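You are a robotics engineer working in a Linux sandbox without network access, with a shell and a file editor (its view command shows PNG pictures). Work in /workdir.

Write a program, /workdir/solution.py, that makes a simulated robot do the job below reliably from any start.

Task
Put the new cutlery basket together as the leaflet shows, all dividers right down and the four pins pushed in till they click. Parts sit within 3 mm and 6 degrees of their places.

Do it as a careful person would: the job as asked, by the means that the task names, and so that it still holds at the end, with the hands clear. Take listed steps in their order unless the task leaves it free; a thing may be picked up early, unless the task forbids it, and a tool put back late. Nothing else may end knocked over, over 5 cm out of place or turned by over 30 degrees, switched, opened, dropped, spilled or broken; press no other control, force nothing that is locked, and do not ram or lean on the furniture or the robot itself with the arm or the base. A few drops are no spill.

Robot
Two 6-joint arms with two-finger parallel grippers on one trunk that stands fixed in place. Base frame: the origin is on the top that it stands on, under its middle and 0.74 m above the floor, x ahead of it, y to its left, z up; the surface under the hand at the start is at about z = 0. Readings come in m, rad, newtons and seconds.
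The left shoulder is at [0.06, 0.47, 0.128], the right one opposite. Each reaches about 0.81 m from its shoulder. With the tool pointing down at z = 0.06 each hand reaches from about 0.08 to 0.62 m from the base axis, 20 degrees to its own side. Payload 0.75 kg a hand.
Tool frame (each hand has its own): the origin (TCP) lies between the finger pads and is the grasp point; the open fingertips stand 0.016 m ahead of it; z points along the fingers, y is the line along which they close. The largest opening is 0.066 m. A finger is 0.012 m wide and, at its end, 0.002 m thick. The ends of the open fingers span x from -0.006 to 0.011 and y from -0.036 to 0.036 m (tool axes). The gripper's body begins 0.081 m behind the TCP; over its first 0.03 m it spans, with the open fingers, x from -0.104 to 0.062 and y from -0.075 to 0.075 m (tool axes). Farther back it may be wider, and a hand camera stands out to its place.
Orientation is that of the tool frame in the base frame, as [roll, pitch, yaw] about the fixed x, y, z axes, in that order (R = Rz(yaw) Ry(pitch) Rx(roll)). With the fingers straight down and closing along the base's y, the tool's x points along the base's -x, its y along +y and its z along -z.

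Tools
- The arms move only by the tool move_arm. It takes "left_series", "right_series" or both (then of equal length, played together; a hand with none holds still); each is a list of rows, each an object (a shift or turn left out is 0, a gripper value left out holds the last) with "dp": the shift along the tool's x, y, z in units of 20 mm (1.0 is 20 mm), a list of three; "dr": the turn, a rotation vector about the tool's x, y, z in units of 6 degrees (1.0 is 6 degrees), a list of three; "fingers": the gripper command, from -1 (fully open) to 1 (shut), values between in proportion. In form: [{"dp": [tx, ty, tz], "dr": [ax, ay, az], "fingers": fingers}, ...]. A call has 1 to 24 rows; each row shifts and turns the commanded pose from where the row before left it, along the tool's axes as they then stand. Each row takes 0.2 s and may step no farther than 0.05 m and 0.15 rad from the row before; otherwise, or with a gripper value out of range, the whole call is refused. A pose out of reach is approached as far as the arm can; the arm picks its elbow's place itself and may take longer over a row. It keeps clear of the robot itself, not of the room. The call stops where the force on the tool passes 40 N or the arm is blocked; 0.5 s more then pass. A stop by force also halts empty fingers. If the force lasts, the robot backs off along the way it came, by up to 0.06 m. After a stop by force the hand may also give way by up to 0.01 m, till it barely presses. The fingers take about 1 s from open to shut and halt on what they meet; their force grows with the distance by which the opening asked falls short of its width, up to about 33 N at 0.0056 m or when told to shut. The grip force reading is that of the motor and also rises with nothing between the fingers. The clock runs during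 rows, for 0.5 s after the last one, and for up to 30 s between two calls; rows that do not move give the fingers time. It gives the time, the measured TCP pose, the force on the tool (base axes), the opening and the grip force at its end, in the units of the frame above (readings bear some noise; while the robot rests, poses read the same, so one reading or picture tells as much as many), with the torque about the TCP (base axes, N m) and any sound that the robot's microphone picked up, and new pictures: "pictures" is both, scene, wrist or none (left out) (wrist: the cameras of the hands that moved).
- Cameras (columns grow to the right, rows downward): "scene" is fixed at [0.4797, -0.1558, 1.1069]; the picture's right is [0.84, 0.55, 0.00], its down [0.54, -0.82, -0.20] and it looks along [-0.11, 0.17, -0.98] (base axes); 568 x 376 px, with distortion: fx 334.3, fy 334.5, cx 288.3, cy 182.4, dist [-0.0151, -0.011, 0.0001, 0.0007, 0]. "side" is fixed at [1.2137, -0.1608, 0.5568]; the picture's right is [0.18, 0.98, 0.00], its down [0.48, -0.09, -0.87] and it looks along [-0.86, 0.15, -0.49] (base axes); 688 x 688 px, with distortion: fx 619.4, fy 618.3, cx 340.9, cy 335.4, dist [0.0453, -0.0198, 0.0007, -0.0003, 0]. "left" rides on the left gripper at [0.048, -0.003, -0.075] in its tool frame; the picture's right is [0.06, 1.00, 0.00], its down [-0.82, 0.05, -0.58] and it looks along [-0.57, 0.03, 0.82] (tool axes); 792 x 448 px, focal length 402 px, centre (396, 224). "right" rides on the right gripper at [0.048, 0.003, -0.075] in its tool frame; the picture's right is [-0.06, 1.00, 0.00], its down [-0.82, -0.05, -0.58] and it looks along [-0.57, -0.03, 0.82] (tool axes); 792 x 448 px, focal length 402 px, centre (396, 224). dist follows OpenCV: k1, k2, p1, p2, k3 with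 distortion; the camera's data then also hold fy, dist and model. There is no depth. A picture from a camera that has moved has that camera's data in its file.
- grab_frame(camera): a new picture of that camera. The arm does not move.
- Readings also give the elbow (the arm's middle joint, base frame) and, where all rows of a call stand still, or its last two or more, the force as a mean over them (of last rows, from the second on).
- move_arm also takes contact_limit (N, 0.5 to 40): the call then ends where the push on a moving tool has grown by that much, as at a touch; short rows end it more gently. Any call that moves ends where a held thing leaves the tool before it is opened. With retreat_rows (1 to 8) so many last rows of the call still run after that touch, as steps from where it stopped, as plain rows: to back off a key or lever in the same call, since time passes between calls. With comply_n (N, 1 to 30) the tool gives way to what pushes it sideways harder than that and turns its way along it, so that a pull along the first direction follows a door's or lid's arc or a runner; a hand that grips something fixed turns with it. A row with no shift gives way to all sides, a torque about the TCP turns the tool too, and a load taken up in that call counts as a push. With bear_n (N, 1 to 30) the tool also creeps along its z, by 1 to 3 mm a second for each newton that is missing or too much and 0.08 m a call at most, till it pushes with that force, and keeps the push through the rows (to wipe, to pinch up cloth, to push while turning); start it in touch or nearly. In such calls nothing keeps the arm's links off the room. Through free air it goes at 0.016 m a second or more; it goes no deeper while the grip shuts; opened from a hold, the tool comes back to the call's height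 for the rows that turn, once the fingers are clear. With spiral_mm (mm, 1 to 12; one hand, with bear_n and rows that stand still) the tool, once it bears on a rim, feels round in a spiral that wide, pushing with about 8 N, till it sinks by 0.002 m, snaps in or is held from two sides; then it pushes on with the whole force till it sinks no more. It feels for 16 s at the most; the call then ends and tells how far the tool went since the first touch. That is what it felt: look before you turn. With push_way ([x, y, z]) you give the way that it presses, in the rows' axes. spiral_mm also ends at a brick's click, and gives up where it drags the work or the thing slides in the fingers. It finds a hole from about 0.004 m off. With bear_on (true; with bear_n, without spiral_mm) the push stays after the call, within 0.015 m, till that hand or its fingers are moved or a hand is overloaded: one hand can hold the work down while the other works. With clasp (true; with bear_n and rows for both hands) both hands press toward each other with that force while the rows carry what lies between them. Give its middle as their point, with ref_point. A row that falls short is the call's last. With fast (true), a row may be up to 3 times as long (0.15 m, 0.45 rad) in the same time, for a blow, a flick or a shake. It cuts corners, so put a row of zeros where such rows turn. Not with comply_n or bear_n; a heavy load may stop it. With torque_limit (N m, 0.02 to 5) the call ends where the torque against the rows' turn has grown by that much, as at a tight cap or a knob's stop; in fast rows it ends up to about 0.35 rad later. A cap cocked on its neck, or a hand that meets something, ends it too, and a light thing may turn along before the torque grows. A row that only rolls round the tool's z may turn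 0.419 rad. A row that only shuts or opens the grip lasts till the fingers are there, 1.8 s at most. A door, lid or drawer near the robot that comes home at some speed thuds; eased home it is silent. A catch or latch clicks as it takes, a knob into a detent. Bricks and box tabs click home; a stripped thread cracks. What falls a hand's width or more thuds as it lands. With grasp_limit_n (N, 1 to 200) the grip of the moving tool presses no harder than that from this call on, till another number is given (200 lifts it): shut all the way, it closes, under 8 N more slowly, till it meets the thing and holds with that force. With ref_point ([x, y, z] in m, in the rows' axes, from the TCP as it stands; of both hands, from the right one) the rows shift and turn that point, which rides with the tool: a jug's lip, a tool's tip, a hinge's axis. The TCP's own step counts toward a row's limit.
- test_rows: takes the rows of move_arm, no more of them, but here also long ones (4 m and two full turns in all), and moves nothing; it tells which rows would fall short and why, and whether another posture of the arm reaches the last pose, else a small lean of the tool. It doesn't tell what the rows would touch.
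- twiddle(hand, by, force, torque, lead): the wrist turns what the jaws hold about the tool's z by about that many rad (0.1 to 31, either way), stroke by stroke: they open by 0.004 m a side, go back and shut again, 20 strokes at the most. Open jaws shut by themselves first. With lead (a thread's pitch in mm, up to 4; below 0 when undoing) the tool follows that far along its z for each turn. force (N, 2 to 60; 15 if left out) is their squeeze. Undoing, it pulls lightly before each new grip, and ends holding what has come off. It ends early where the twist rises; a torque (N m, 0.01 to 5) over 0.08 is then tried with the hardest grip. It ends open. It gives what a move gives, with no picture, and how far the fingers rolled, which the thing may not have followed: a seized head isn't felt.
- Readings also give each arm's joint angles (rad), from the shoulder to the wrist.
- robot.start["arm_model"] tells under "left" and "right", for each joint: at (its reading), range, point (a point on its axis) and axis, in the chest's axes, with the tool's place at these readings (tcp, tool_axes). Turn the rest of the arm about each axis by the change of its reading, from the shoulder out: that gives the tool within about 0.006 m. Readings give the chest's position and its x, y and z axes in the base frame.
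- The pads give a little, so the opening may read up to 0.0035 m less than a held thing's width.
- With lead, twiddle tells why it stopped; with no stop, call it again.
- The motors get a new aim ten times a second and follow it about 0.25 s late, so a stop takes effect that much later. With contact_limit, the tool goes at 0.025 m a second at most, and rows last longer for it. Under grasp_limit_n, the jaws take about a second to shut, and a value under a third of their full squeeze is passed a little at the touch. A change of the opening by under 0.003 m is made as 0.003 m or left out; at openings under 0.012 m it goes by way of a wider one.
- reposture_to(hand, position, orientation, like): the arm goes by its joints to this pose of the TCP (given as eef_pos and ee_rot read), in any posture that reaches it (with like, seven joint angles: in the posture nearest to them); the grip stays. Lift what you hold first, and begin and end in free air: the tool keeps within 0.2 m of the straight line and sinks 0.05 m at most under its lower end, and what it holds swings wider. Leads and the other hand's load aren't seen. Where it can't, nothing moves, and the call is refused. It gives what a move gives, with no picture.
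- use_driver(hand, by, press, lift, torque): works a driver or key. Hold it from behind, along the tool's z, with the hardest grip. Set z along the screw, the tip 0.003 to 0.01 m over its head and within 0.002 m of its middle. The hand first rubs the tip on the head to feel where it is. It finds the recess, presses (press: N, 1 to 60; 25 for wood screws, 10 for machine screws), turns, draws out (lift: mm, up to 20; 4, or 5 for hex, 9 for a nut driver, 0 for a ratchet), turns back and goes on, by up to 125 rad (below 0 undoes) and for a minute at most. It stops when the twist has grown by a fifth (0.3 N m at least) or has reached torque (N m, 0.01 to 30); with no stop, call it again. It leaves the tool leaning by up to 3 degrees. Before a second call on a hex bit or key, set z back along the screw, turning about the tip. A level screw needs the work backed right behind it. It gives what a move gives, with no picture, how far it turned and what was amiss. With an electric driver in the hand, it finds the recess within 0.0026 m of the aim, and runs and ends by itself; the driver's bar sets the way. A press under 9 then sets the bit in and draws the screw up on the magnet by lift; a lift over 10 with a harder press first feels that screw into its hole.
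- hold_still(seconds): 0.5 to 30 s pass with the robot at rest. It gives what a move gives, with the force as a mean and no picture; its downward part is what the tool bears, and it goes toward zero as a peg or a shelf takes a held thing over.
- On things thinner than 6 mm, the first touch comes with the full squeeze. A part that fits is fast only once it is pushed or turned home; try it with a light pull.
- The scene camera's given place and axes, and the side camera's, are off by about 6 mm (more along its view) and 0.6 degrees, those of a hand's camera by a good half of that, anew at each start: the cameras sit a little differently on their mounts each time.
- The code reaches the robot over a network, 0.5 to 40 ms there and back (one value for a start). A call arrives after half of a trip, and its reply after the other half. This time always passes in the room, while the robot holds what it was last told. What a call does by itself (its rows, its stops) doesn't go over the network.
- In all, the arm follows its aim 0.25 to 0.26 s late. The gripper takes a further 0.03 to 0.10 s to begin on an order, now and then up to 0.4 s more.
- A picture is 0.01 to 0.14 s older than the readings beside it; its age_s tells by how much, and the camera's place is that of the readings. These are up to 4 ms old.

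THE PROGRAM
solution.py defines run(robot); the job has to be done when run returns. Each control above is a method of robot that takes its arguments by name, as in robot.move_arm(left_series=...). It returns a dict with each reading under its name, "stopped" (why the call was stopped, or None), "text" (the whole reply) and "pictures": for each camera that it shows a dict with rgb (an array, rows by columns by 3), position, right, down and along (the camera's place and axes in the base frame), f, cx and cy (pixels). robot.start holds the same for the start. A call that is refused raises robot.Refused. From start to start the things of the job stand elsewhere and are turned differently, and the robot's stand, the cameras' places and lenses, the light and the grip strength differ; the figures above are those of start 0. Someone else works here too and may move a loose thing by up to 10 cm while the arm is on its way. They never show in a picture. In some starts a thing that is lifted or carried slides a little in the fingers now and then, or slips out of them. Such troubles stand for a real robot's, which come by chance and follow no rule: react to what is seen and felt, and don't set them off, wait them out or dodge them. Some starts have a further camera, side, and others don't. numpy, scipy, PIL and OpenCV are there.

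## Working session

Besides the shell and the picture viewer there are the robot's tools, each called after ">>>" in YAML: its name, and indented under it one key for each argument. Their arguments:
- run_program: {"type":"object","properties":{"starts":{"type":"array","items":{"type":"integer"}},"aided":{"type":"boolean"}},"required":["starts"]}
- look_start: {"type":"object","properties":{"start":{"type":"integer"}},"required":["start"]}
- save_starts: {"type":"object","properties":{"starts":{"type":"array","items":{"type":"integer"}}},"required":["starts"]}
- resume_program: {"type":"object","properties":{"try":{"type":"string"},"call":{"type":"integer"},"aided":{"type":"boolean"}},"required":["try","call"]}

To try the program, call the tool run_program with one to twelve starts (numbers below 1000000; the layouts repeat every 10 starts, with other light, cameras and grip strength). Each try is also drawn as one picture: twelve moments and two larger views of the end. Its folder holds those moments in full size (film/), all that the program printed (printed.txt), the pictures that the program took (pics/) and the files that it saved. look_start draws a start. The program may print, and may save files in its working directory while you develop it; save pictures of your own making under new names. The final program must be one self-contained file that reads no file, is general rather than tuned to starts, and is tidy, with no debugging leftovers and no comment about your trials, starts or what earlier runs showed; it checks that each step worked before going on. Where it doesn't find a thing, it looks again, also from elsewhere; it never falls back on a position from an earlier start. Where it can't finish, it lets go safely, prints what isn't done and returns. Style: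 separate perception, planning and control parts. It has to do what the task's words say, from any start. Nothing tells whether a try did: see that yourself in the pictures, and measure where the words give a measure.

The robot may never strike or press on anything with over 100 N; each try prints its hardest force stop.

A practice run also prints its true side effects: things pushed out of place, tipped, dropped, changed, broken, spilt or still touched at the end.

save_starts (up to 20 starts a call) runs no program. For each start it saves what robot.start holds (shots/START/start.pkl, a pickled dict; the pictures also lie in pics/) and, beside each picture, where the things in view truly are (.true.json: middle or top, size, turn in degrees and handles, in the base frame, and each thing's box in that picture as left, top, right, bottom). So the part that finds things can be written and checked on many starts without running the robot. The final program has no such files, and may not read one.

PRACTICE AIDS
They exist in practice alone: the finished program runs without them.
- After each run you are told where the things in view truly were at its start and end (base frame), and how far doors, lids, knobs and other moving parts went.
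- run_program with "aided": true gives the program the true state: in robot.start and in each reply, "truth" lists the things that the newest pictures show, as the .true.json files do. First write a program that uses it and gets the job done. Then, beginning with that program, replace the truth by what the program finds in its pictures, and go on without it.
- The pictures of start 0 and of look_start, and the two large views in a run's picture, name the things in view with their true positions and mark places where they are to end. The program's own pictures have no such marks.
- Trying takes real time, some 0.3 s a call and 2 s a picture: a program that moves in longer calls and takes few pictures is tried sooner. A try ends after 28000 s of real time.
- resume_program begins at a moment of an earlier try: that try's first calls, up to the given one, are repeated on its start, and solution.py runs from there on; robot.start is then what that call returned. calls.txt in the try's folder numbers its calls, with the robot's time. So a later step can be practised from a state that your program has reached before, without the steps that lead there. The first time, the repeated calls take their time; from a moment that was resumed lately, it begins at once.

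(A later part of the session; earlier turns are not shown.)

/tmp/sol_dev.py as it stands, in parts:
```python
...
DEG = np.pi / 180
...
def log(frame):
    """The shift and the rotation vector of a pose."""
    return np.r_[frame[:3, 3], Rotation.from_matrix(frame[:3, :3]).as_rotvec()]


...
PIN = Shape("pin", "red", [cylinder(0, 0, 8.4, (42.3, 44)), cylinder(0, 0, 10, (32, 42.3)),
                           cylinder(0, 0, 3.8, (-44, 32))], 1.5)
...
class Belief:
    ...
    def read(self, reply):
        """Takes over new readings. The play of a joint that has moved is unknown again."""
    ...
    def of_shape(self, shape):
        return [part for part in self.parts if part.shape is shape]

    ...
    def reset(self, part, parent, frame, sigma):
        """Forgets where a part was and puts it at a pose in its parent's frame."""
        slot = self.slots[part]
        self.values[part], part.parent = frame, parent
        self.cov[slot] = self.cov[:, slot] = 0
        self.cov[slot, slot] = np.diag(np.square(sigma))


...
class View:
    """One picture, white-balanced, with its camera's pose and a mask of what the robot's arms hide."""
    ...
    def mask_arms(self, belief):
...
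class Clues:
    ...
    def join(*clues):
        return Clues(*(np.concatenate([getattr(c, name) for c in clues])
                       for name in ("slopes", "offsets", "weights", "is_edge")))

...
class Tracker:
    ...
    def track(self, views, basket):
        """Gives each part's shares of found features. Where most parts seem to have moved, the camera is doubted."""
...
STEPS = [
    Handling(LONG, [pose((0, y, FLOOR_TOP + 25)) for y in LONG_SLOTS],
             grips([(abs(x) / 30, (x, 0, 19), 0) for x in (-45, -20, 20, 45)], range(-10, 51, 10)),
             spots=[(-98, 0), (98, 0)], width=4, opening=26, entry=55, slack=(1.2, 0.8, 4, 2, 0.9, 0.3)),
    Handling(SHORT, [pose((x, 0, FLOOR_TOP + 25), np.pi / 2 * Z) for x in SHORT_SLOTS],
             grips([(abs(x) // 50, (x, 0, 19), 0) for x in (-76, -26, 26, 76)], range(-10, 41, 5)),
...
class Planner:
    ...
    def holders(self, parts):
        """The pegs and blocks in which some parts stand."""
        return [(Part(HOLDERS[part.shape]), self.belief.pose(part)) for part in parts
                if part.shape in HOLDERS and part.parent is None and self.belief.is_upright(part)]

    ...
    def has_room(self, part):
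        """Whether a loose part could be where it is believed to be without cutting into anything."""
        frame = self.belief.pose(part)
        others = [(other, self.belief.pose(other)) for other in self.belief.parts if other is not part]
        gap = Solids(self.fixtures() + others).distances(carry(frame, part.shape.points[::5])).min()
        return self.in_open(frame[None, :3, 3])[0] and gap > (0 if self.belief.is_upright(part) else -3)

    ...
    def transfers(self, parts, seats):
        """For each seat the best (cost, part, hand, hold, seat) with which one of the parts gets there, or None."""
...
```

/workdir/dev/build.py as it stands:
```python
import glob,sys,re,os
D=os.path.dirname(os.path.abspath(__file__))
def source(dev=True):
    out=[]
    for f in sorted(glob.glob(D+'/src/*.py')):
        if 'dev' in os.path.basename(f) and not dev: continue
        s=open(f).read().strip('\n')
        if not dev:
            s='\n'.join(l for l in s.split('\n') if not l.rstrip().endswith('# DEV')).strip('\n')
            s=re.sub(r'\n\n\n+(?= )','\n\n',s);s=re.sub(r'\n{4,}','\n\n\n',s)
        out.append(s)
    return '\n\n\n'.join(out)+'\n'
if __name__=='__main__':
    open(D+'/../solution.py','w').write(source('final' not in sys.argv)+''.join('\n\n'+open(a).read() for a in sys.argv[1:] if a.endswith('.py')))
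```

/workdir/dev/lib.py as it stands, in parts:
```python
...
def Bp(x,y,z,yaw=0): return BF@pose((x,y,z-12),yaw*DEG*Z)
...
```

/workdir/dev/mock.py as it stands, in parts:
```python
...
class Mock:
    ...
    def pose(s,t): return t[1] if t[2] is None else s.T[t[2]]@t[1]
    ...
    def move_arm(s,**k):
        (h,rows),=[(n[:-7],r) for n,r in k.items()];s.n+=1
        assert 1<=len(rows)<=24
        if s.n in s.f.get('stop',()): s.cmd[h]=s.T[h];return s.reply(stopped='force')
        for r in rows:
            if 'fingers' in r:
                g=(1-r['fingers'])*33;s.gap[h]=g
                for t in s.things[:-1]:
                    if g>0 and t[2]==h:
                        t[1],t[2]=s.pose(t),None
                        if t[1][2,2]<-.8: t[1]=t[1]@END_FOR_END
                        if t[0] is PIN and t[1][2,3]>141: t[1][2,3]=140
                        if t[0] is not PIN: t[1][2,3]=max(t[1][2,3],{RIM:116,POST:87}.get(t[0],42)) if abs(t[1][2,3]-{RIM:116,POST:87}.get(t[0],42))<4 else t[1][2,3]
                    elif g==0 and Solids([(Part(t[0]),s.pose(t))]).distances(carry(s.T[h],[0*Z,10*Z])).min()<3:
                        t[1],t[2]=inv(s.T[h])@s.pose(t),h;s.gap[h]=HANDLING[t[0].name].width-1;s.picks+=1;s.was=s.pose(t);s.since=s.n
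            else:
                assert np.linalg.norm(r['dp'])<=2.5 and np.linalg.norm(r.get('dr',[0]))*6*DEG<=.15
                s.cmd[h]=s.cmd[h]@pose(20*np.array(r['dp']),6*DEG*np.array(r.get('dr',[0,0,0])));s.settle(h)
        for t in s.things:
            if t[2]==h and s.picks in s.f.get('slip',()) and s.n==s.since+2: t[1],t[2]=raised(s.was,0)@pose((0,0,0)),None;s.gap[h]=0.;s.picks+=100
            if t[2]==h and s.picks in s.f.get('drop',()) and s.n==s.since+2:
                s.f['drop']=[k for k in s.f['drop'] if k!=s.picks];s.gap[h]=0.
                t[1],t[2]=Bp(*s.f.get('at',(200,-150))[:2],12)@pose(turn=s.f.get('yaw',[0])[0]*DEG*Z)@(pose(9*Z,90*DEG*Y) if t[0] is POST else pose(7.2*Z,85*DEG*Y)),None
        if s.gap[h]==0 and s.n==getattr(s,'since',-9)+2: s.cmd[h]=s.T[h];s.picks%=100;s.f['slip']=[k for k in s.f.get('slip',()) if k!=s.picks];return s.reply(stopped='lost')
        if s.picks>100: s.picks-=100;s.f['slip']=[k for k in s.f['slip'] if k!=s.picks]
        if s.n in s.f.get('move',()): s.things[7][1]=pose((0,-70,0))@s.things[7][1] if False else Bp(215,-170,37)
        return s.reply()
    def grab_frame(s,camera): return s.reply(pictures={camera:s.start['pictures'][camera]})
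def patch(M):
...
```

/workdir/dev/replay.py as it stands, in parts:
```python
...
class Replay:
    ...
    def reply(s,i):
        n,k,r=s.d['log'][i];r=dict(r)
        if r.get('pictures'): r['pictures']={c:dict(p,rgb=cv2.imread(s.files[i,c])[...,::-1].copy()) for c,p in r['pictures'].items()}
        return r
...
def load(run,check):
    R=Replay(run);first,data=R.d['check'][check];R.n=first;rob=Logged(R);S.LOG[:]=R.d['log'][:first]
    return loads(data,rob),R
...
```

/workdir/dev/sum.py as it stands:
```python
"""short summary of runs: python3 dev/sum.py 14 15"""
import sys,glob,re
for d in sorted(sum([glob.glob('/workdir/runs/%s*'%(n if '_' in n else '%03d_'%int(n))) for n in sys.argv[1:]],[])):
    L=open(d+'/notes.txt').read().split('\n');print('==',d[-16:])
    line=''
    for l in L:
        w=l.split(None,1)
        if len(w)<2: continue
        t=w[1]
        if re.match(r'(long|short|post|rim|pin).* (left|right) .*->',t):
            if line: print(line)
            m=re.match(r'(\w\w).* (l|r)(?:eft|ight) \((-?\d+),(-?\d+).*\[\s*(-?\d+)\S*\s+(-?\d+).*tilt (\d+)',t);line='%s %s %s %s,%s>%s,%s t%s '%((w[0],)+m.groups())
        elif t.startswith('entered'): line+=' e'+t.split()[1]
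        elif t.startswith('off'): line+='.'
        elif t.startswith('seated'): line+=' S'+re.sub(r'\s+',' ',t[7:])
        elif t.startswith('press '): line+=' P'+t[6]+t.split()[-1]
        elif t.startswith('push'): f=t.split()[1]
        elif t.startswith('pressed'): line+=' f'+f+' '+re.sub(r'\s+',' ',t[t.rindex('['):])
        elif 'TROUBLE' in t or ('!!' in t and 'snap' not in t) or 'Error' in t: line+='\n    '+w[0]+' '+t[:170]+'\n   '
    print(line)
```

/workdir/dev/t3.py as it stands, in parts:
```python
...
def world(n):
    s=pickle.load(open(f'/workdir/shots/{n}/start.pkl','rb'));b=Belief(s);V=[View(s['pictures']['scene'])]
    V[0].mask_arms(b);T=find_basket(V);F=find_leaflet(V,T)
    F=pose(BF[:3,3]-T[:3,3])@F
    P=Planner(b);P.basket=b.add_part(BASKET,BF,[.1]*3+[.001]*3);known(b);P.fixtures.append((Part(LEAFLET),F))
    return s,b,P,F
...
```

```bash
cd /workdir/dev && cat lib.py | cut -c1-220 && cat t3.py | cut -c1-220 && cat replay.py | cut -c1-220
```

```text
import sys,pickle,time,os;os.environ.setdefault("LOUD","1");sys.path.insert(0,'/workdir/dev')
import build
open('/tmp/sol_dev.py','w').write(build.source());sys.path.insert(0,'/tmp')
from sol_dev import *
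import sol_dev
np.set_printoptions(precision=2,suppress=True,linewidth=180)
BF=pose((350,-46,12),135*DEG*Z)   # true basket frame
def Bp(x,y,z,yaw=0): return BF@pose((x,y,z-12),yaw*DEG*Z)
def toB(T): l=log(inv(BF)@T);return np.r_[l[:3]+[0,0,12],l[3:]/DEG]
def show(ims,cols=1,k=1,f='/tmp/m.png'):
    ims=[cv2.resize(np.clip(i,0,255).astype(np.uint8),None,fx=k,fy=k,interpolation=cv2.INTER_AREA if k<1 else cv2.INTER_CUBIC) for i in ims]
    H=max(i.shape[0] for i in ims);W=max(i.shape[1] for i in ims)
    out=np.zeros((H*((len(ims)+cols-1)//cols),W*cols,3),np.uint8)
    for n,i in enumerate(ims): out[n//cols*H:n//cols*H+i.shape[0],n%cols*W:n%cols*W+i.shape[1]]=i if i.ndim==3 else i[...,None]
    cv2.imwrite(f,out[...,::-1])
def overlay(tr,view,k=1,parts=None,gain=1.0):
    im=np.clip(view.rgb*gain,0,255).astype(np.uint8).copy()
    e=cv2.morphologyEx(view.free,cv2.MORPH_GRADIENT,np.ones((2,2),np.uint8))>0;im[e]=(90,90,255)
    if k!=1: im=cv2.resize(im,None,fx=k,fy=k,interpolation=cv2.INTER_CUBIC)
    sc=tr.scene(view)
    for p in parts or tr.belief.parts:
        T=tr.belief.relative(p,(view.hand,'eye'))[0]
        pts,px,n,_=outline(view,p,T,sc)
        if not len(px): continue
        a=edge_clues(view,p,T,sc,np.zeros((6,6))).agreement(np.zeros(6),1.2).max(1)
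        if p.shape is BASKET:
            h=open_holes(view,T,sc);c=hole_clues(view,T,sc)
            if len(c.slopes): px=np.vstack([px,view.pixels(carry(T,h))]);a=np.r_[a,c.agreement(np.zeros(6),1.2).max(1).reshape(2,-1).min(0)]
        for u,w in zip(px,a): cv2.circle(im,tuple((((u+.5)*k-.5)*8).astype(int)),8,(0,255,255) if w>.4 else (255,0,255),-1,cv2.LINE_AA,3)
    return im
def known(b,s=3):
    sg=[s,s,.3,.005,.005,.02]
    for x in (-190,-232,-274): b.add_part(LONG,Bp(x,-30,37,90),sg)
    for x in (-316,-358,-400): b.add_part(SHORT,Bp(x,-30,37,90),sg)
    for x,y in ((260,-78),(260,17),(336,-77),(336,18)): b.add_part(POST,Bp(x,y,37),sg)
    b.add_part(RIM,Bp(298,-30,22,90),sg)
    for x in (-90,-30,30,90): b.add_part(PIN,Bp(x,-165,56),[s,s,.5,.02,.02,.01])
def section(v,o,a,b,ra,rb,k=8,step=5,gain=1.):
    # picture of plane o + s*a + t*b (B coords), with grid
    S,T=np.meshgrid(np.arange(ra[0],ra[1],1/k),np.arange(rb[1],rb[0],-1/k))
    P=np.array(o,float)-[0,0,12]+S[...,None]*np.array(a)+T[...,None]*np.array(b)
    im=(v.sample(v.rgb,v.pixels(carry(inv(v.frame)@BF,P)))*gain).clip(0,255).astype(np.uint8).copy()
    for s in np.arange(np.ceil(ra[0]/step)*step,ra[1],step):
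        u=int(round((s-ra[0])*k));im[::5,min(u,im.shape[1]-1)]=(255,0,255)
        if s%(2*step)==0: cv2.putText(im,'%g'%s,(u+2,10),0,.4,(255,255,255),1)
    for t in np.arange(np.ceil(rb[0]/step)*step,rb[1],step):
        w=min(int(round((rb[1]-t)*k)),im.shape[0]-1);im[w,::5]=(255,0,255)
        if t%(2*step)==0: cv2.putText(im,'%g'%t,(0,w-2),0,.4,(255,255,255),1)
    return im
def bestviews(V,pt,nrm,n=2):
    c=Bp(*pt)[:3,3];w=BF[:3,:3]@np.array(nrm,float);R=[]
    for i,v in enumerate(V):
        d=v.frame[:3,3]-c
        if v.shows(carry(inv(v.frame),c+block((-6,6),(-6,6),(-6,6)))).all(): R.append((-(unit(d)@w)/np.linalg.norm(d),i))
    return [i for s,i in sorted(R)[:n]]
os.path.exists('/tmp/m.png') and os.remove('/tmp/m.png')
from lib import *
import json
os.environ['LOUD']=''
def world(n):
    s=pickle.load(open(f'/workdir/shots/{n}/start.pkl','rb'));b=Belief(s);V=[View(s['pictures']['scene'])]
    V[0].mask_arms(b);T=find_basket(V);F=find_leaflet(V,T)
    F=pose(BF[:3,3]-T[:3,3])@F
    P=Planner(b);P.basket=b.add_part(BASKET,BF,[.1]*3+[.001]*3);known(b);P.fixtures.append((Part(LEAFLET),F))
    return s,b,P,F
if __name__=='__main__':
  for n in map(int,sys.argv[1:]):
    s,b,P,F=world(n);print('start',n,where(F@inv(LEAFLET_LEAN)))
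    for H in STEPS:
        seats=list(H.seats);t=time.time()
        while seats:
            loose=[p for p in b.parts if p.shape is H.shape and p.parent is None]
            R=P.transfers(loose,seats)
            if any(r is None for r in R): print('  none for',[s_[:2,3] for s_,r in zip(seats,R) if r is None])
            R=[r for r in R if r]
            if not R: break
            c,p,h,hold,seat=max(R,key=lambda r:r[0])
            e,turn=P.seat_turn(h,p,seat,hold);q0=b.links[h].inverse(b.pose(p)@hold);q1=b.links[h].inverse(BF@seat@turn@hold)
            print('  %s %s %s -> %s cost %.1f tilt %.0f'%(H.shape.name[:5],h[0],where(b.pose(p)),seat[:2,3],c,np.degrees(np.arccos(-hold[2,2]))),hold[:2,3],q0,q1)
            b.reset(p,P.basket,seat@turn,[.1]*3+[.001]*3);seats=[x for x in seats if x is not seat]
        print('  t %.1f'%(time.time()-t))
"""usage: from replay import *; job=replay('006_start3', upto=..., frm=checkpoint)"""
import os;os.environ['REPLAY']='1'
from lib import *
import glob
S=sol_dev
class End(BaseException): pass
class Replay:
    class Refused(Exception): pass
    def __init__(s,run,first=0,upto=10**9):
        s.d=pickle.load(open(f'/workdir/runs/{run}/log.pkl','rb'));s.start=s.d['start'];s.n=first;s.upto=upto
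        files=sorted((f for f in glob.glob(f'/workdir/runs/{run}/pics/*.png') if not os.path.basename(f).startswith('000_')),key=lambda f:(int(os.path.basename(f).split('_')[0]),f))
        idx=[(i,c) for i,(n,k,r) in enumerate(s.d['log']) for c in sorted(r.get('pictures') or {})]
        s.files=dict(zip(idx,files[len(files)-len(idx):]))
    def reply(s,i):
        n,k,r=s.d['log'][i];r=dict(r)
        if r.get('pictures'): r['pictures']={c:dict(p,rgb=cv2.imread(s.files[i,c])[...,::-1].copy()) for c,p in r['pictures'].items()}
        return r
    def __getattr__(s,name):
        def call(**kw):
            if s.n>=min(s.upto,len(s.d['log'])): raise End()
            n,k,r=s.d['log'][s.n]
            if n!=name or k.keys()!=kw.keys(): print('replay diverged at',s.n,n,name);raise End()
            s.n+=1;return s.reply(s.n-1)
        return call
def load(run,check):
    R=Replay(run);first,data=R.d['check'][check];R.n=first;rob=Logged(R);S.LOG[:]=R.d['log'][:first]
    return loads(data,rob),R
def replay(run,upto=10**9,frm=None):
    if frm is None: R=Replay(run);S.LOG[:]=[];job=Job(Logged(R))
    else: job,R=load(run,frm)
    R.upto=upto
    try: job.work()
    except End: pass
    except Exception: traceback.print_exc(limit=-3)
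    return job
```

```bash
cd /workdir/dev && sed -i 's/s.n==s.since+2/s.n==s.since+1/g; s/getattr(s,.since.,-9)+2/getattr(s,"since",-9)+1/' mock.py && sed -i 's/P.fixtures.append((Part(LEAFLET),F))/P.leaflet=F/' t3.py && cat > t_low.py <<'EOF'
from t3 import *
s,b,P,F=world(0)
for H in STEPS[:2]:
    for p,seat in zip(b.of_shape(H.shape),H.seats): b.reset(p,P.basket,seat,[.1]*3+[.001]*3)
def trial(H,rest,places):
    p=b.of_shape(H.shape)[0];old=b.pose(p);P.empty_holders+=P.holders([p])
    for x,y,z in places:
        out=[]
        for yaw in range(0,360 if H.shape is PIN else 180,30):
            b.reset(p,None,Bp(x,y,z,yaw)@rest,[.1]*3+[.001]*3)
            if not P.has_room(p): out.append('  -   ');continue
            R=P.transfers([p],H.seats);ok=[r for r in R if r]
            r=min(ok,key=lambda r:r[0]) if ok else None
            out.append('%d%s%3.0f%s'%(len(ok),r[2][0],np.degrees(np.arccos(-abs(r[3][2,2])*-1)),' ') if r else '0     ')
        print(H.shape.name,(x,y,z),' '.join(out),flush=True)
    b.reset(p,None,old,[.1]*3+[.001]*3)
trial(STEPS[2],pose(9*Z,90*DEG*Y),[(260,-30,12),(300,-110,12),(298,60,12),(130,-190,12),(150,-250,0)])
for H in STEPS[2:4]:
    for p,seat in zip(b.of_shape(H.shape),H.seats): b.reset(p,P.basket,seat,[.1]*3+[.001]*3)
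trial(STEPS[4],pose(7.2*Z,85*DEG*Y),[(-140,-190,12),(-90,-225,5),(200,-100,12)])
EOF
(LOUD= python3 mock.py 0 drop=13 yaw=200 at=160,-190 > /tmp/m1.txt; python3 sum.py 999 | tail -9 >> /tmp/m1.txt) & sleep 5; LOUD= python3 t_low.py; wait; cat /tmp/m1.txt
```

```text
post (260, -30, 12) 4l 60  4l 70  4l 60  4l 60  4l 60  0     
post (300, -110, 12) 4l 70  4l 50  4l 50  4l 50  4l 50  4l 60 
post (298, 60, 12) 1l 90  4l 70  4l 60  1l 90  4l 60  4l 70 
post (130, -190, 12) 0      4l 50  4l 50  4l 50  4l 50  4l 50 
post (150, -250, 0) 4l 70  4l 60  4l 50  4l 50  4l 50  4l 50 
pin (-140, -190, 12) 0      0      0      0      0      0      0      0      0      0      0      0     
pin (-90, -225, 5) 0      0      0      0      0      0      0      0      0      0      0      3l 50 
pin (200, -100, 12) 3l 60  4l 50  4l 50  0      0      0      0      0      3l 60  4l 50  4l 50  4l 60 
Trouble: the left arm was stopped: lost.
The basket is put together; all four pins clicked.
546   move right 24 (-307,293,358|-21) 366
295 po l 336,-77>135,-105 t0 .. e-7.4. S[ 0.02 -0.03 -0.01 -0. -0.01 -0. ]
319 ri l 298,-30>0,0 t10 .. e-12.9. S[-0.31 0.07 -6.89 0.12 1.16 -0.02]
346 pi l 90,-165>-135,105 t80 
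    355 TROUBLE the left arm was stopped: lost 
   
369 pi l 160,-190>135,-105 t90 .. e-7.4. S[ 0.05 0.02 46. -0.01 -0. -0.01] Pl0 f2 [ 0. -0.]
414 pi l 30,-165>-135,105 t80 .. e-7.2. S[-0.04 -0.02 46. 0. 0.01 0. ] Pr0 f2 [ 0. -0.]
458 pi l -30,-165>-135,-105 t60 .. e-7.2. S[-0.03 -0.03 46. -0. 0. 0. ] Pr30 f2 [0. 0.]
498 pi l -90,-165>135,105 t30 .. e-7.3. S[-0.01 0.22 46. -0.04 0. -0.05] Pr0 f2 [ 0.01 -0. ]
```

```bash
cd /workdir/dev && python3 build.py && cat > t_frames.py <<'EOF'
"""runs the present tracker over the pictures of an old run, starting from one of its checkpoints (no motion planning)"""
from replay import *
run,check,upto=sys.argv[1],int(sys.argv[2]),int(sys.argv[3])
job,R=load(run,check);b=job.belief;tr=job.scout.tracker
for p in b.parts: p.__dict__.setdefault('hold',None)
for i in range(R.n,upto):
    n,k,r=R.d['log'][i]
    if n!='grab_frame': b.read(r);continue
    c=k['camera']
    if c=='scene': continue
    v=View(R.reply(i)['pictures'][c],c);v.mask_arms(b);t=time.time();f=tr.track([v],job.planner.basket)
    print(i,c,'%.1fs'%(time.time()-t),' '.join(p.shape.name[:2]+str(min(9,int(s[0]*10))) for p,s in f.items() if s))
EOF
LOUD= python3 - <<'EOF'
import pickle
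d=pickle.load(open('/workdir/runs/016_start65/log.pkl','rb'));print(sorted(d['check']))
EOF
LOUD= python3 sum.py 016_start65 | cut -c1-170 | sed -n 8,22p
```

```text
[0, 15, 34, 61, 70, 93, 102, 122, 130, 152, 160, 179, 190, 217, 233, 262, 276, 315, 330, 340, 396, 422, 513, 565, 622, 675, 729, 780, 834, 884]
217 po r 255,13>-135,105 t30 .. e-8.3. S[-0.3 0.1 0.2 0.4 -0.5 0. ]
262 po l 330,13>-135,-105 t50 .... e-3.9. S[-0.1 0.4 2.2 0.5 0.3 -0.5] Pr30 f2 [0. 0.]
    336 TROUBLE a post is not where it was put 
   
384 po l 255,-82>-135,-105 t50 .
    414 TROUBLE the post in the fingers is not to be seen 
   ....... e-3.3.... e-5.6. S[ 0.2 0.2 0.1 0.3 -0.1 0.6]
557 po l 331,-82>135,105 t0 ..... e-5.1. S[-0.4 -0.4 -0.1 0.1 1. -0.4]
    668 TROUBLE a post was not found 
   
    722 TROUBLE a post was not found 
   
    773 TROUBLE a post was not found 
   
    827 TROUBLE a post was not found 
```

```bash
cd /workdir/dev && LOUD=1 python3 t_frames.py 016_start65 315 345 2>&1 | cut -c1-200 | tail -30; LOUD=1 python3 t_frames.py 016_start65 15 34 2>&1 | cut -c1-200 | tail
```

```text
318 right 0.1s pi9 pi9 pi9 po4
329 right 0.1s pi9 pi9 pi9
331 right 0.6s ba8 lo8 lo8 lo8 sh9 sh8 sh9 ri7 pi9 pi9 pi6 po8 po8 po6
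333 right 0.3s ba9 lo8 lo8 sh9 sh8 sh9 ri9 pi9 pi9 po6
334 right 0.3s ba8 lo8 lo8 sh9 sh8 sh9 ri9 pi9 pi9 po7
335 right 0.3s ba8 lo8 lo8 sh8 sh8 sh9 ri9 pi9 pi9 po7
342 right 0.3s ba9 lo8 sh9 sh9 sh9 ri9 pi8 pi8 pi9 pi9 po7
344 right 0.3s ba7 lo8 lo8 sh8 sh8 sh9 pi9 po7
17 right 0.0s ba9
19 right 0.0s 
22 left 0.1s ba3
24 left 0.1s ba9
27 right 0.0s ba8
31 right 0.0s 
```

```bash
cd /workdir/dev && python3 build.py && rm -rf old/src_017 && cp -r src old/src_017 && python3 -c "import ast;ast.parse(open('/workdir/solution.py').read())"
```

```text
(no output)
```

>>> run_program:
  starts: [100,101,102,103,104,105,106,107,108,109]

```text
start 100: the simulator could not run this start; take another

start 101: the program ran to its end; ended at 1124 s after 775 calls; force stops 0; side effects: none; picture: runs/017_start101/film.png
truly, at the start (base frame, m): long divider middle [0.506, -0.159, 0.037], turned -135.0 degrees; long divider middle [0.535, -0.189, 0.037], turned -135.0 degrees; long divider middle [0.565, -0.219, 0.037], turned -135.0 degrees; short divider middle [0.595, -0.248, 0.037], turned -135.0 degrees; short divider middle [0.624, -0.278, 0.037], turned -135.0 degrees; short divider middle [0.654, -0.308, 0.037], turned -135.0 degrees; basket rim middle [0.161, 0.186, 0.022], turned -135.0 degrees; corner post middle [0.221, 0.193, 0.037], turned 135.0 degrees; corner post middle [0.154, 0.126, 0.037], turned 135.0 degrees; corner post middle [0.167, 0.246, 0.037], turned 135.0 degrees; corner post middle [0.1, 0.179, 0.037], turned 135.0 degrees; locking pin middle [0.53, 0.007, 0.056], turned 135.0 degrees; locking pin middle [0.488, 0.049, 0.056], turned 135.0 degrees; locking pin middle [0.445, 0.092, 0.056], turned 135.0 degrees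; locking pin middle [0.403, 0.134, 0.056], turned 135.0 degrees; basket bottom middle [0.35, -0.046, 0.042], turned 135.0 degrees
truly, at the end (base frame, m): long divider middle [0.387, -0.01, 0.042], turned -45.0 degrees; long divider middle [0.35, -0.046, 0.042], turned -45.0 degrees; long divider middle [0.314, -0.082, 0.042], turned -45.0 degrees; short divider middle [0.303, 0.001, 0.042], turned -135.0 degrees; short divider middle [0.351, -0.046, 0.042], turned -135.0 degrees; short divider middle [0.398, -0.093, 0.042], turned -135.0 degrees; basket rim middle [0.35, -0.046, 0.116], turned -45.0 degrees; corner post middle [0.181, -0.025, 0.087], turned 121.0 degrees; corner post middle [0.371, -0.215, 0.087], turned -129.0 degrees; corner post middle [0.329, 0.124, 0.087], turned 135.0 degrees; corner post middle [0.52, -0.067, 0.087], turned 84.0 degrees; locking pin middle [0.329, 0.124, 0.094], turned 136.0 degrees; locking pin middle [0.18, -0.025, 0.094], turned 122.0 degrees; locking pin middle [0.52, -0.067, 0.094], turned -120.0 degrees; locking pin middle [0.371, -0.216, 0.094], turned 179.0 degrees; cutlery basket leaflet middle [0.143, -0.266, 0.133], turned 146.0 degrees
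The basket is put together; all four pins clicked.
773   move right 1 (-307,293,358|-21) 
775 calls 227 pictures 1512 s

start 102: the program ran to its end; ended at 856 s after 623 calls; force stops 0; side effects: none; picture: runs/017_start102/film.png
truly, at the start (base frame, m): long divider middle [0.506, -0.159, 0.037], turned -135.0 degrees; long divider middle [0.535, -0.189, 0.037], turned -135.0 degrees; long divider middle [0.565, -0.219, 0.037], turned -135.0 degrees; short divider middle [0.595, -0.248, 0.037], turned -135.0 degrees; short divider middle [0.624, -0.278, 0.037], turned -135.0 degrees; short divider middle [0.654, -0.308, 0.037], turned -135.0 degrees; basket rim middle [0.161, 0.186, 0.022], turned -135.0 degrees; corner post middle [0.221, 0.193, 0.037], turned 135.0 degrees; corner post middle [0.154, 0.126, 0.037], turned 135.0 degrees; corner post middle [0.167, 0.246, 0.037], turned 135.0 degrees; corner post middle [0.1, 0.179, 0.037], turned 135.0 degrees; locking pin middle [0.53, 0.007, 0.056], turned 135.0 degrees; locking pin middle [0.488, 0.049, 0.056], turned 135.0 degrees; locking pin middle [0.445, 0.092, 0.056], turned 135.0 degrees; locking pin middle [0.403, 0.134, 0.056], turned 135.0 degrees; basket bottom middle [0.35, -0.046, 0.042], turned 135.0 degrees
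truly, at the end (base frame, m): long divider middle [0.35, -0.046, 0.042], turned -45.0 degrees; long divider middle [0.386, -0.009, 0.042], turned -45.0 degrees; long divider middle [0.314, -0.082, 0.042], turned -45.0 degrees; short divider middle [0.303, 0.001, 0.042], turned -135.0 degrees; short divider middle [0.351, -0.046, 0.042], turned -135.0 degrees; short divider middle [0.396, -0.093, 0.042], turned -135.0 degrees; basket rim middle [0.35, -0.046, 0.116], turned -45.0 degrees; corner post middle [0.18, -0.025, 0.087], turned 121.0 degrees; corner post middle [0.371, -0.216, 0.087], turned -45.0 degrees; corner post middle [0.329, 0.124, 0.087], turned 148.0 degrees; corner post middle [0.519, -0.067, 0.087], turned -44.0 degrees; locking pin middle [0.329, 0.124, 0.094], turned 156.0 degrees; locking pin middle [0.371, -0.216, 0.094], turned 122.0 degrees; locking pin middle [0.519, -0.067, 0.094], turned 131.0 degrees; locking pin middle [0.18, -0.025, 0.094], turned -175.0 degrees; cutlery basket leaflet middle [0.197, -0.266, 0.133], turned 139.0 degrees
The basket is put together; all four pins clicked.
621   move right 19 (-307,293,358|-21) 
623 calls 171 pictures 1202 s

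start 103: the program ran to its end; ended at 594 s after 374 calls; force stops 0; side effects: none; picture: runs/017_start103/film.png
truly, at the start (base frame, m): long divider middle [0.506, -0.159, 0.037], turned -135.0 degrees; long divider middle [0.535, -0.189, 0.037], turned -135.0 degrees; long divider middle [0.565, -0.219, 0.037], turned -135.0 degrees; short divider middle [0.595, -0.248, 0.037], turned -135.0 degrees; short divider middle [0.624, -0.278, 0.037], turned -135.0 degrees; short divider middle [0.654, -0.308, 0.037], turned -135.0 degrees; basket rim middle [0.161, 0.186, 0.022], turned -135.0 degrees; corner post middle [0.221, 0.193, 0.037], turned 135.0 degrees; corner post middle [0.154, 0.126, 0.037], turned 135.0 degrees; corner post middle [0.167, 0.246, 0.037], turned 135.0 degrees; corner post middle [0.409, 0.179, 0.025], turned -119.0 degrees; locking pin middle [0.53, 0.007, 0.056], turned 135.0 degrees; locking pin middle [0.488, 0.049, 0.056], turned 135.0 degrees; locking pin middle [0.445, 0.092, 0.056], turned 135.0 degrees; locking pin middle [0.403, 0.134, 0.056], turned 135.0 degrees; basket bottom middle [0.35, -0.046, 0.042], turned 135.0 degrees
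truly, at the end (base frame, m): long divider middle [0.349, -0.046, 0.042], turned -45.0 degrees; long divider middle [0.534, -0.19, 0.037], turned -135.0 degrees; long divider middle [0.367, -0.028, 0.034], turned -45.0 degrees; short divider middle [0.594, -0.249, 0.037], turned -135.0 degrees; short divider middle [0.623, -0.279, 0.037], turned -135.0 degrees; short divider middle [0.653, -0.309, 0.037], turned -135.0 degrees; basket rim middle [0.16, 0.185, 0.022], turned -135.0 degrees; corner post middle [0.22, 0.192, 0.037], turned 135.0 degrees; corner post middle [0.153, 0.125, 0.037], turned 135.0 degrees; corner post middle [0.166, 0.245, 0.037], turned 135.0 degrees; corner post middle [0.409, 0.179, 0.025], turned -119.0 degrees; locking pin middle [0.53, 0.006, 0.056], turned 135.0 degrees; locking pin middle [0.487, 0.049, 0.056], turned 135.0 degrees; locking pin middle [0.445, 0.091, 0.056], turned 135.0 degrees; locking pin middle [0.402, 0.134, 0.056], turned 135.0 degrees; cutlery basket leaflet middle [0.25, -0.298, 0.133], turned 139.0 degrees
Trouble: the left arm was stopped: stopped in row 4 (left hand): the held thing left the tool; the commanded pose is now the measured one.
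Trouble: the fingers missed a long divider.
Trouble: the fingers missed a long divider.
Trouble: the fingers missed a long divider.
Trouble: the fingers missed a long divider.
Trouble: the fingers missed a long divider.
Trouble: the fingers missed a long divider.
Trouble: the fingers missed a long divider.
Not in place: 2 x long divider, 3 x short divider, 4 x post, 1 x rim, 4 x pin.
371   move left 1 (358,-372,358|-21) 
374 calls 77 pictures 781 s

start 104: the program ran to its end; ended at 1592 s after 783 calls; force stops 0; side effects: none; picture: runs/017_start104/film.png
truly, at the start (base frame, m): long divider middle [0.506, -0.159, 0.037], turned -135.0 degrees; long divider middle [0.535, -0.189, 0.037], turned -135.0 degrees; long divider middle [0.565, -0.219, 0.037], turned -135.0 degrees; short divider middle [0.595, -0.248, 0.037], turned -135.0 degrees; short divider middle [0.624, -0.278, 0.037], turned -135.0 degrees; short divider middle [0.654, -0.308, 0.037], turned -135.0 degrees; basket rim middle [0.161, 0.186, 0.022], turned -135.0 degrees; corner post middle [0.37, 0.187, 0.037], turned 105.0 degrees; corner post middle [0.154, 0.126, 0.037], turned 135.0 degrees; corner post middle [0.167, 0.246, 0.037], turned 135.0 degrees; corner post middle [0.1, 0.179, 0.037], turned 135.0 degrees; locking pin middle [0.53, 0.007, 0.056], turned 135.0 degrees; locking pin middle [0.488, 0.049, 0.056], turned 135.0 degrees; locking pin middle [0.445, 0.092, 0.056], turned 135.0 degrees; locking pin middle [0.403, 0.134, 0.056], turned 135.0 degrees; basket bottom middle [0.35, -0.046, 0.042], turned 135.0 degrees
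truly, at the end (base frame, m): long divider middle [0.386, -0.01, 0.042], turned -45.0 degrees; long divider middle [0.35, -0.046, 0.042], turned -45.0 degrees; long divider middle [0.313, -0.083, 0.042], turned -45.0 degrees; short divider middle [0.544, -0.19, 0.03], turned -134.0 degrees; short divider middle [0.397, -0.093, 0.042], turned -135.0 degrees; short divider middle [0.303, 0.001, 0.042], turned -135.0 degrees; basket rim middle [0.161, 0.186, 0.022], turned -135.0 degrees; corner post middle [0.37, 0.187, 0.037], turned 105.0 degrees; corner post middle [0.154, 0.126, 0.037], turned 135.0 degrees; corner post middle [0.167, 0.246, 0.037], turned 135.0 degrees; corner post middle [0.1, 0.179, 0.037], turned 135.0 degrees; locking pin middle [0.53, 0.007, 0.056], turned 135.0 degrees; locking pin middle [0.488, 0.049, 0.056], turned 135.0 degrees; locking pin middle [0.446, 0.092, 0.056], turned 135.0 degrees; locking pin middle [0.403, 0.134, 0.056], turned 135.0 degrees; cutlery basket leaflet middle [0.223, -0.289, 0.133], turned 131.0 degrees
Trouble: the right arm was stopped: stopped in row 6 (right hand): the held thing left the tool; the commanded pose is now the measured one.
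Trouble: a short divider was not found.
Trouble: a short divider is not where it was.
Trouble: a short divider is not where it was.
Trouble: a short divider is not where it was.
Trouble: a short divider was not found.
Trouble: a short divider was not found.
Trouble: a short divider was not found.
Not in place: 1 x short divider, 4 x post, 1 x rim, 4 x pin.
781   move right 1 (-307,293,358|-21) 
783 calls 288 pictures 1586 s

start 105: the program ran to its end; ended at 554 s after 357 calls; force stops 1, the hardest at 40 N; side effects: none; picture: runs/017_start105/film.png
truly, at the start (base frame, m): long divider middle [0.506, -0.159, 0.037], turned -135.0 degrees; long divider middle [0.535, -0.189, 0.037], turned -135.0 degrees; long divider middle [0.565, -0.219, 0.037], turned -135.0 degrees; short divider middle [0.595, -0.248, 0.037], turned -135.0 degrees; short divider middle [0.624, -0.278, 0.037], turned -135.0 degrees; short divider middle [0.654, -0.308, 0.037], turned -135.0 degrees; basket rim middle [0.161, 0.186, 0.022], turned -135.0 degrees; corner post middle [0.221, 0.193, 0.037], turned 135.0 degrees; corner post middle [0.154, 0.126, 0.037], turned 135.0 degrees; corner post middle [0.167, 0.246, 0.037], turned 135.0 degrees; corner post middle [0.1, 0.179, 0.037], turned 135.0 degrees; locking pin middle [0.53, 0.007, 0.056], turned 135.0 degrees; locking pin middle [0.488, 0.049, 0.056], turned 135.0 degrees; locking pin middle [0.445, 0.092, 0.056], turned 135.0 degrees; locking pin middle [0.403, 0.134, 0.056], turned 135.0 degrees; basket bottom middle [0.35, -0.046, 0.042], turned 135.0 degrees
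truly, at the end (base frame, m): long divider middle [0.351, -0.045, 0.042], turned -45.0 degrees; long divider middle [0.387, -0.009, 0.042], turned -45.0 degrees; long divider middle [0.314, -0.081, 0.042], turned -45.0 degrees; short divider middle [0.303, 0.003, 0.042], turned -135.0 degrees; short divider middle [0.624, -0.278, 0.037], turned -135.0 degrees; short divider middle [0.387, -0.007, 0.069], turned -135.0 degrees; basket rim middle [0.161, 0.186, 0.022], turned -135.0 degrees; corner post middle [0.221, 0.193, 0.037], turned 135.0 degrees; corner post middle [0.154, 0.126, 0.037], turned 135.0 degrees; corner post middle [0.167, 0.246, 0.037], turned 135.0 degrees; corner post middle [0.1, 0.179, 0.037], turned 135.0 degrees; locking pin middle [0.53, 0.007, 0.056], turned 135.0 degrees; locking pin middle [0.488, 0.05, 0.056], turned 135.0 degrees; locking pin middle [0.446, 0.092, 0.056], turned 135.0 degrees; locking pin middle [0.403, 0.134, 0.056], turned 135.0 degrees; cutlery basket leaflet middle [0.217, -0.274, 0.133], turned 135.0 degrees
Trouble: the right arm was stopped: stopped in row 6 (right hand): the held thing left the tool; the commanded pose is now the measured one.
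Trouble: a short divider does not go right down.
Trouble: a short divider does not go right down.
Trouble: a short divider does not go right down.
Trouble: a short divider does not go right down.
Trouble: a short divider does not go right down.
Trouble: a short divider does not go right down.
Trouble: a short divider does not go right down.
Not in place: 2 x short divider, 4 x post, 1 x rim, 4 x pin.
357 !! ['stops so far: 1, the hardest at 40 N'] 
357 calls 86 pictures 651 s

start 106: the program ran to its end; ended at 686 s after 491 calls; force stops 0; side effects: none; picture: runs/017_start106/film.png
truly, at the start (base frame, m): long divider middle [0.506, -0.159, 0.037], turned -135.0 degrees; long divider middle [0.535, -0.189, 0.037], turned -135.0 degrees; long divider middle [0.565, -0.218, 0.037], turned -135.0 degrees; short divider middle [0.595, -0.248, 0.037], turned -135.0 degrees; short divider middle [0.624, -0.278, 0.037], turned -135.0 degrees; short divider middle [0.654, -0.308, 0.037], turned -135.0 degrees; basket rim middle [0.161, 0.186, 0.022], turned -135.0 degrees; corner post middle [0.221, 0.193, 0.037], turned 135.0 degrees; corner post middle [0.373, 0.194, 0.037], turned 21.0 degrees; corner post middle [0.167, 0.246, 0.037], turned 135.0 degrees; corner post middle [0.1, 0.179, 0.037], turned 135.0 degrees; locking pin middle [0.53, 0.007, 0.056], turned 135.0 degrees; locking pin middle [0.488, 0.049, 0.056], turned 135.0 degrees; locking pin middle [0.445, 0.092, 0.056], turned 135.0 degrees; locking pin middle [0.403, 0.134, 0.056], turned 135.0 degrees; basket bottom middle [0.35, -0.046, 0.042], turned 135.0 degrees
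truly, at the end (base frame, m): long divider middle [0.386, -0.009, 0.042], turned -45.0 degrees; long divider middle [0.35, -0.045, 0.042], turned -45.0 degrees; long divider middle [0.314, -0.082, 0.042], turned -45.0 degrees; short divider middle [0.304, 0.002, 0.042], turned -135.0 degrees; short divider middle [0.397, -0.092, 0.042], turned -135.0 degrees; short divider middle [0.35, -0.046, 0.042], turned -135.0 degrees; basket rim middle [0.165, 0.147, 0.022], turned -135.0 degrees; corner post middle [0.52, -0.067, 0.087], turned 1.0 degrees; corner post middle [0.18, -0.024, 0.087], turned -9.0 degrees; corner post middle [0.329, 0.125, 0.087], turned 135.0 degrees; corner post middle [0.371, -0.215, 0.087], turned -46.0 degrees; locking pin middle [0.53, 0.007, 0.056], turned 135.0 degrees; locking pin middle [0.488, 0.05, 0.056], turned 135.0 degrees; locking pin middle [0.445, 0.092, 0.056], turned 135.0 degrees; locking pin middle [0.403, 0.134, 0.056], turned 135.0 degrees; cutlery basket leaflet middle [0.186, -0.263, 0.133], turned 136.0 degrees
Trouble: no arm can bring a rim to its place.
Trouble: no arm can bring a rim to its place.
Trouble: no arm can bring a rim to its place.
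Trouble: no arm can bring a rim to its place.
Trouble: no arm can bring a rim to its place.
Trouble: no arm can bring a rim to its place.
Trouble: no arm can bring a rim to its place.
Trouble: no arm can bring a rim to its place.
Not in place: 1 x rim, 4 x pin.
487 TROUBLE no arm can bring a rim to its place  
491 calls 139 pictures 857 s

start 107: the simulator could not run this start; take another

start 108: the program ran to its end; ended at 1036 s after 754 calls; force stops 0; side effects: none; picture: runs/017_start108/film.png
truly, at the start (base frame, m): long divider middle [0.506, -0.159, 0.037], turned -135.0 degrees; long divider middle [0.535, -0.189, 0.037], turned -135.0 degrees; long divider middle [0.565, -0.218, 0.037], turned -135.0 degrees; short divider middle [0.595, -0.248, 0.037], turned -135.0 degrees; short divider middle [0.624, -0.278, 0.037], turned -135.0 degrees; short divider middle [0.654, -0.308, 0.037], turned -135.0 degrees; basket rim middle [0.161, 0.186, 0.022], turned -135.0 degrees; corner post middle [0.375, 0.169, 0.037], turned 102.0 degrees; corner post middle [0.154, 0.126, 0.037], turned 135.0 degrees; corner post middle [0.167, 0.246, 0.037], turned 135.0 degrees; corner post middle [0.1, 0.179, 0.037], turned 135.0 degrees; locking pin middle [0.53, 0.007, 0.056], turned 135.0 degrees; locking pin middle [0.488, 0.049, 0.056], turned 135.0 degrees; locking pin middle [0.445, 0.092, 0.056], turned 135.0 degrees; locking pin middle [0.403, 0.134, 0.056], turned 135.0 degrees; basket bottom middle [0.35, -0.046, 0.042], turned 135.0 degrees
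truly, at the end (base frame, m): long divider middle [0.387, -0.009, 0.042], turned -45.0 degrees; long divider middle [0.35, -0.045, 0.042], turned -45.0 degrees; long divider middle [0.314, -0.082, 0.042], turned -45.0 degrees; short divider middle [0.397, -0.091, 0.042], turned -135.0 degrees; short divider middle [0.35, -0.045, 0.042], turned -135.0 degrees; short divider middle [0.303, 0.001, 0.042], turned -135.0 degrees; basket rim middle [0.35, -0.045, 0.116], turned -45.0 degrees; corner post middle [0.328, 0.124, 0.087], turned 119.0 degrees; corner post middle [0.372, -0.215, 0.087], turned -144.0 degrees; corner post middle [0.52, -0.066, 0.087], turned -58.0 degrees; corner post middle [0.18, -0.025, 0.087], turned 138.0 degrees; locking pin middle [0.328, 0.124, 0.094], turned 112.0 degrees; locking pin middle [0.18, -0.025, 0.094], turned 122.0 degrees; locking pin middle [0.52, -0.066, 0.094], turned -138.0 degrees; locking pin middle [0.372, -0.215, 0.094], turned -172.0 degrees; cutlery basket leaflet middle [0.21, -0.288, 0.133], turned 142.0 degrees
The basket is put together; all four pins clicked.
752   move right 23 (-307,293,358|-21) 
754 calls 214 pictures 1435 s

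start 109: the program ran to its end; ended at 1096 s after 818 calls; force stops 0; side effects: none; picture: runs/017_start109/film.png
truly, at the start (base frame, m): long divider middle [0.506, -0.159, 0.037], turned -135.0 degrees; long divider middle [0.535, -0.189, 0.037], turned -135.0 degrees; long divider middle [0.565, -0.219, 0.037], turned -135.0 degrees; short divider middle [0.595, -0.248, 0.037], turned -135.0 degrees; short divider middle [0.624, -0.278, 0.037], turned -135.0 degrees; short divider middle [0.654, -0.308, 0.037], turned -135.0 degrees; basket rim middle [0.161, 0.186, 0.022], turned -135.0 degrees; corner post middle [0.373, 0.192, 0.037], turned 165.0 degrees; corner post middle [0.154, 0.126, 0.037], turned 135.0 degrees; corner post middle [0.167, 0.246, 0.037], turned 135.0 degrees; corner post middle [0.1, 0.179, 0.037], turned 135.0 degrees; locking pin middle [0.53, 0.007, 0.056], turned 135.0 degrees; locking pin middle [0.488, 0.049, 0.056], turned 135.0 degrees; locking pin middle [0.445, 0.092, 0.056], turned 135.0 degrees; locking pin middle [0.403, 0.134, 0.056], turned 135.0 degrees; basket bottom middle [0.35, -0.046, 0.042], turned 135.0 degrees
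truly, at the end (base frame, m): long divider middle [0.387, -0.01, 0.042], turned -45.0 degrees; long divider middle [0.35, -0.046, 0.042], turned -45.0 degrees; long divider middle [0.313, -0.082, 0.042], turned -45.0 degrees; short divider middle [0.303, 0.001, 0.042], turned -135.0 degrees; short divider middle [0.397, -0.093, 0.042], turned -135.0 degrees; short divider middle [0.35, -0.045, 0.042], turned -135.0 degrees; basket rim middle [0.35, -0.046, 0.116], turned -45.0 degrees; corner post middle [0.18, -0.024, 0.087], turned 136.0 degrees; corner post middle [0.371, -0.216, 0.087], turned -29.0 degrees; corner post middle [0.52, -0.068, 0.087], turned -58.0 degrees; corner post middle [0.329, 0.124, 0.087], turned 151.0 degrees; locking pin middle [0.329, 0.124, 0.094], turned 125.0 degrees; locking pin middle [0.18, -0.024, 0.094], turned 120.0 degrees; locking pin middle [0.52, -0.068, 0.094], turned -177.0 degrees; locking pin middle [0.371, -0.216, 0.095], turned 179.0 degrees; cutlery basket leaflet middle [0.141, -0.256, 0.133], turned 133.0 degrees
The basket is put together; all four pins clicked.
816   move right 23 (-307,293,358|-21) 
818 calls 226 pictures 1545 s
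```

```bash
cd /workdir/dev
for s in 103 104 105 106; do LOUD= python3 sum.py 017_start$s | cut -c1-200 | grep -v '^ *$' | head -16; done
```

```text
== uns/017_start103
27 lo r -283,-26>0,0 t10 .. e-7.0. S[-0.5 -0.5 0.1 0.3 0.2 0. ]
59 lo l -9,-0>0,-51 t10 
    72 !! ['stopped in row 4 (left hand): the held thing left the tool; the commanded pose is now the measured one']
    72 TROUBLE the left arm was stopped: stopped in row 4 (left hand): the held thing left the tool; the commanded pose is now the measured one 
82 lo r -198,-42>0,0 t10 .. e-3.3... e-4.4... e-1.9... e-4.4... e-2.9... e-5.8. S[ 0.6 -0.8 0.1 0.1 0.1 0.1]
195 lo l -7,-1>0,-51 t10 
    215 TROUBLE the fingers missed a long divider 
221 lo l -7,-2>0,-51 t10 
    241 TROUBLE the fingers missed a long divider 
246 lo l -7,-2>0,-51 t10 
    266 TROUBLE the fingers missed a long divider 
271 lo l -7,-2>0,-51 t10 
    291 TROUBLE the fingers missed a long divider 
296 lo l -7,-2>0,-51 t10 
    316 TROUBLE the fingers missed a long divider 
== uns/017_start104
54 lo r -197,-31>0,0 t0 .. e-3.5... e-6.4. S[-0.8 0.1 0.2 0.4 0.2 0.1]
104 lo l -7,-2>0,-51 t10 .. e-13.8. S[-0.6 -0.1 0.1 -0.3 0.1 -0.1]
140 lo r -239,-30>0,0 t0 .. e-9.3. S[-0.7 -0.4 -0. 0.4 0.1 0. ]
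175 lo r -281,-30>0,51 t0 .. e-12.2. S[ 0.4 -0.3 1. -0.4 0.1 0.2]
200 sh r -323,-30>-66,0 t10 
    211 !! ['stopped in row 6 (right hand): the held thing left the tool; the commanded pose is now the measured one']
    211 TROUBLE the right arm was stopped: stopped in row 6 (right hand): the held thing left the tool; the commanded pose is now the measured one 
266 sh r -364,-31>-66,0 t15 .. e-12.1. S[ 1.5 -0.5 0.2 0.1 -0. -0.1]
362 sh r -405,-31>66,0 t10 .. e-10.7. S[ 1.7 -0.2 0.5 -0.2 0. 0. ]
    453 TROUBLE a short divider was not found 
490 sh r -205,19>0,0 t0 
    503 TROUBLE a short divider is not where it was 
536 sh r -205,9>0,0 t0 
    549 TROUBLE a short divider is not where it was 
582 sh r -205,-2>0,0 t0 
== uns/017_start105
52 lo r -194,-35>0,0 t0 .. e-5.6. S[ 1.9 -0.8 -0. -1.4 0. -0.1]
83 lo r -236,-34>0,-51 t20 .. e-4.2. S[-0.2 -0.8 0. -2.5 -0. 0. ]
118 lo r -277,-33>0,51 t10 .. e-8.4. S[ 0.4 -1.3 0.5 -1.8 0. 0.1]
147 sh r -319,-33>66,0 t10 
    158 !! ['stopped in row 6 (right hand): the held thing left the tool; the commanded pose is now the measured one']
    158 TROUBLE the right arm was stopped: stopped in row 6 (right hand): the held thing left the tool; the commanded pose is now the measured one 
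169 sh r -319,-31>66,0 t10 .. e-10.7. S[ 0.6 0.5 -0.1 0.1 -0.1 0. ]
202 sh r -405,16>0,0 t15 .. e-9.2. S[ 1.9 -0.4 24.9 0.1 -2.9 -0.1] Pl20 f23 [25. 14.5] Pl10 f23 [30.1 18.5] Pl10
    283 !! ['stops so far: 1, the hardest at 40 N', 'stopped in row 4 (left hand): the force on the tool passed its limit at 40 N (the readings are from after the stop); the comm
    284 !! ['stops so far: 1, the hardest at 40 N']
    285 !! ['stops so far: 1, the hardest at 40 N']
    286 !! ['stops so far: 1, the hardest at 40 N']
    f18 [28.4 16.6] Pl10
    288 !! ['stops so far: 1, the hardest at 40 N']
    290 !! ['stops so far: 1, the hardest at 40 N']
== uns/017_start106
29 lo r -189,-27>0,0 t0 .. e-6.4. S[-0. -1.8 -1.2 -2.7 -0.4 0. ]
69 lo l 3,-0>0,-51 t10 .. e-10.3. S[-0.8 0.4 0.1 -0.4 0.2 -0. ]
103 lo r -229,-28>0,0 t0 .. e-7.4. S[-0.5 -1.7 -0.8 -2. -0.4 0.1]
144 lo r -271,-28>0,51 t0 .. e-7.5. S[-0.7 -0. 0.8 0.1 -0. 0.1]
172 sh r -314,-27>66,0 t5 .. e-10.0. S[ 1.2 0. 0.2 -0. -0. 0.2]
212 sh r -354,-28>-66,0 t15 .. e-10.5. S[ 0.4 -0.3 -0.3 0.1 0. -0.1]
245 sh r -397,-28>0,0 t10 ... e-8.4. S[-0.4 -0.7 -0.1 0. -0.1 -0. ]
286 po r 339,20>-135,105 t50 ... e-5.4. S[-0.9 0.4 -1. 0.1 -0.1 -0.4]
329 po l 264,-76>-135,-105 t50 ...... e-5.0. S[ 0.2 0.3 -0. 0.4 0.2 1.5]
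399 po l 158,-184>135,105 t0 ... e-9.0. S[-0.7 0.3 -0. 0.3 0.5 -0.3]
427 po l 339,-75>135,-105 t0 .. e-5.5. S[-0.3 -1.4 -0.6 -2.5 0.9 -0. ]
    465 TROUBLE no arm can bring a rim to its place 
    472 TROUBLE no arm can bring a rim to its place 
    476 TROUBLE no arm can bring a rim to its place 
    478 TROUBLE no arm can bring a rim to its place 
```

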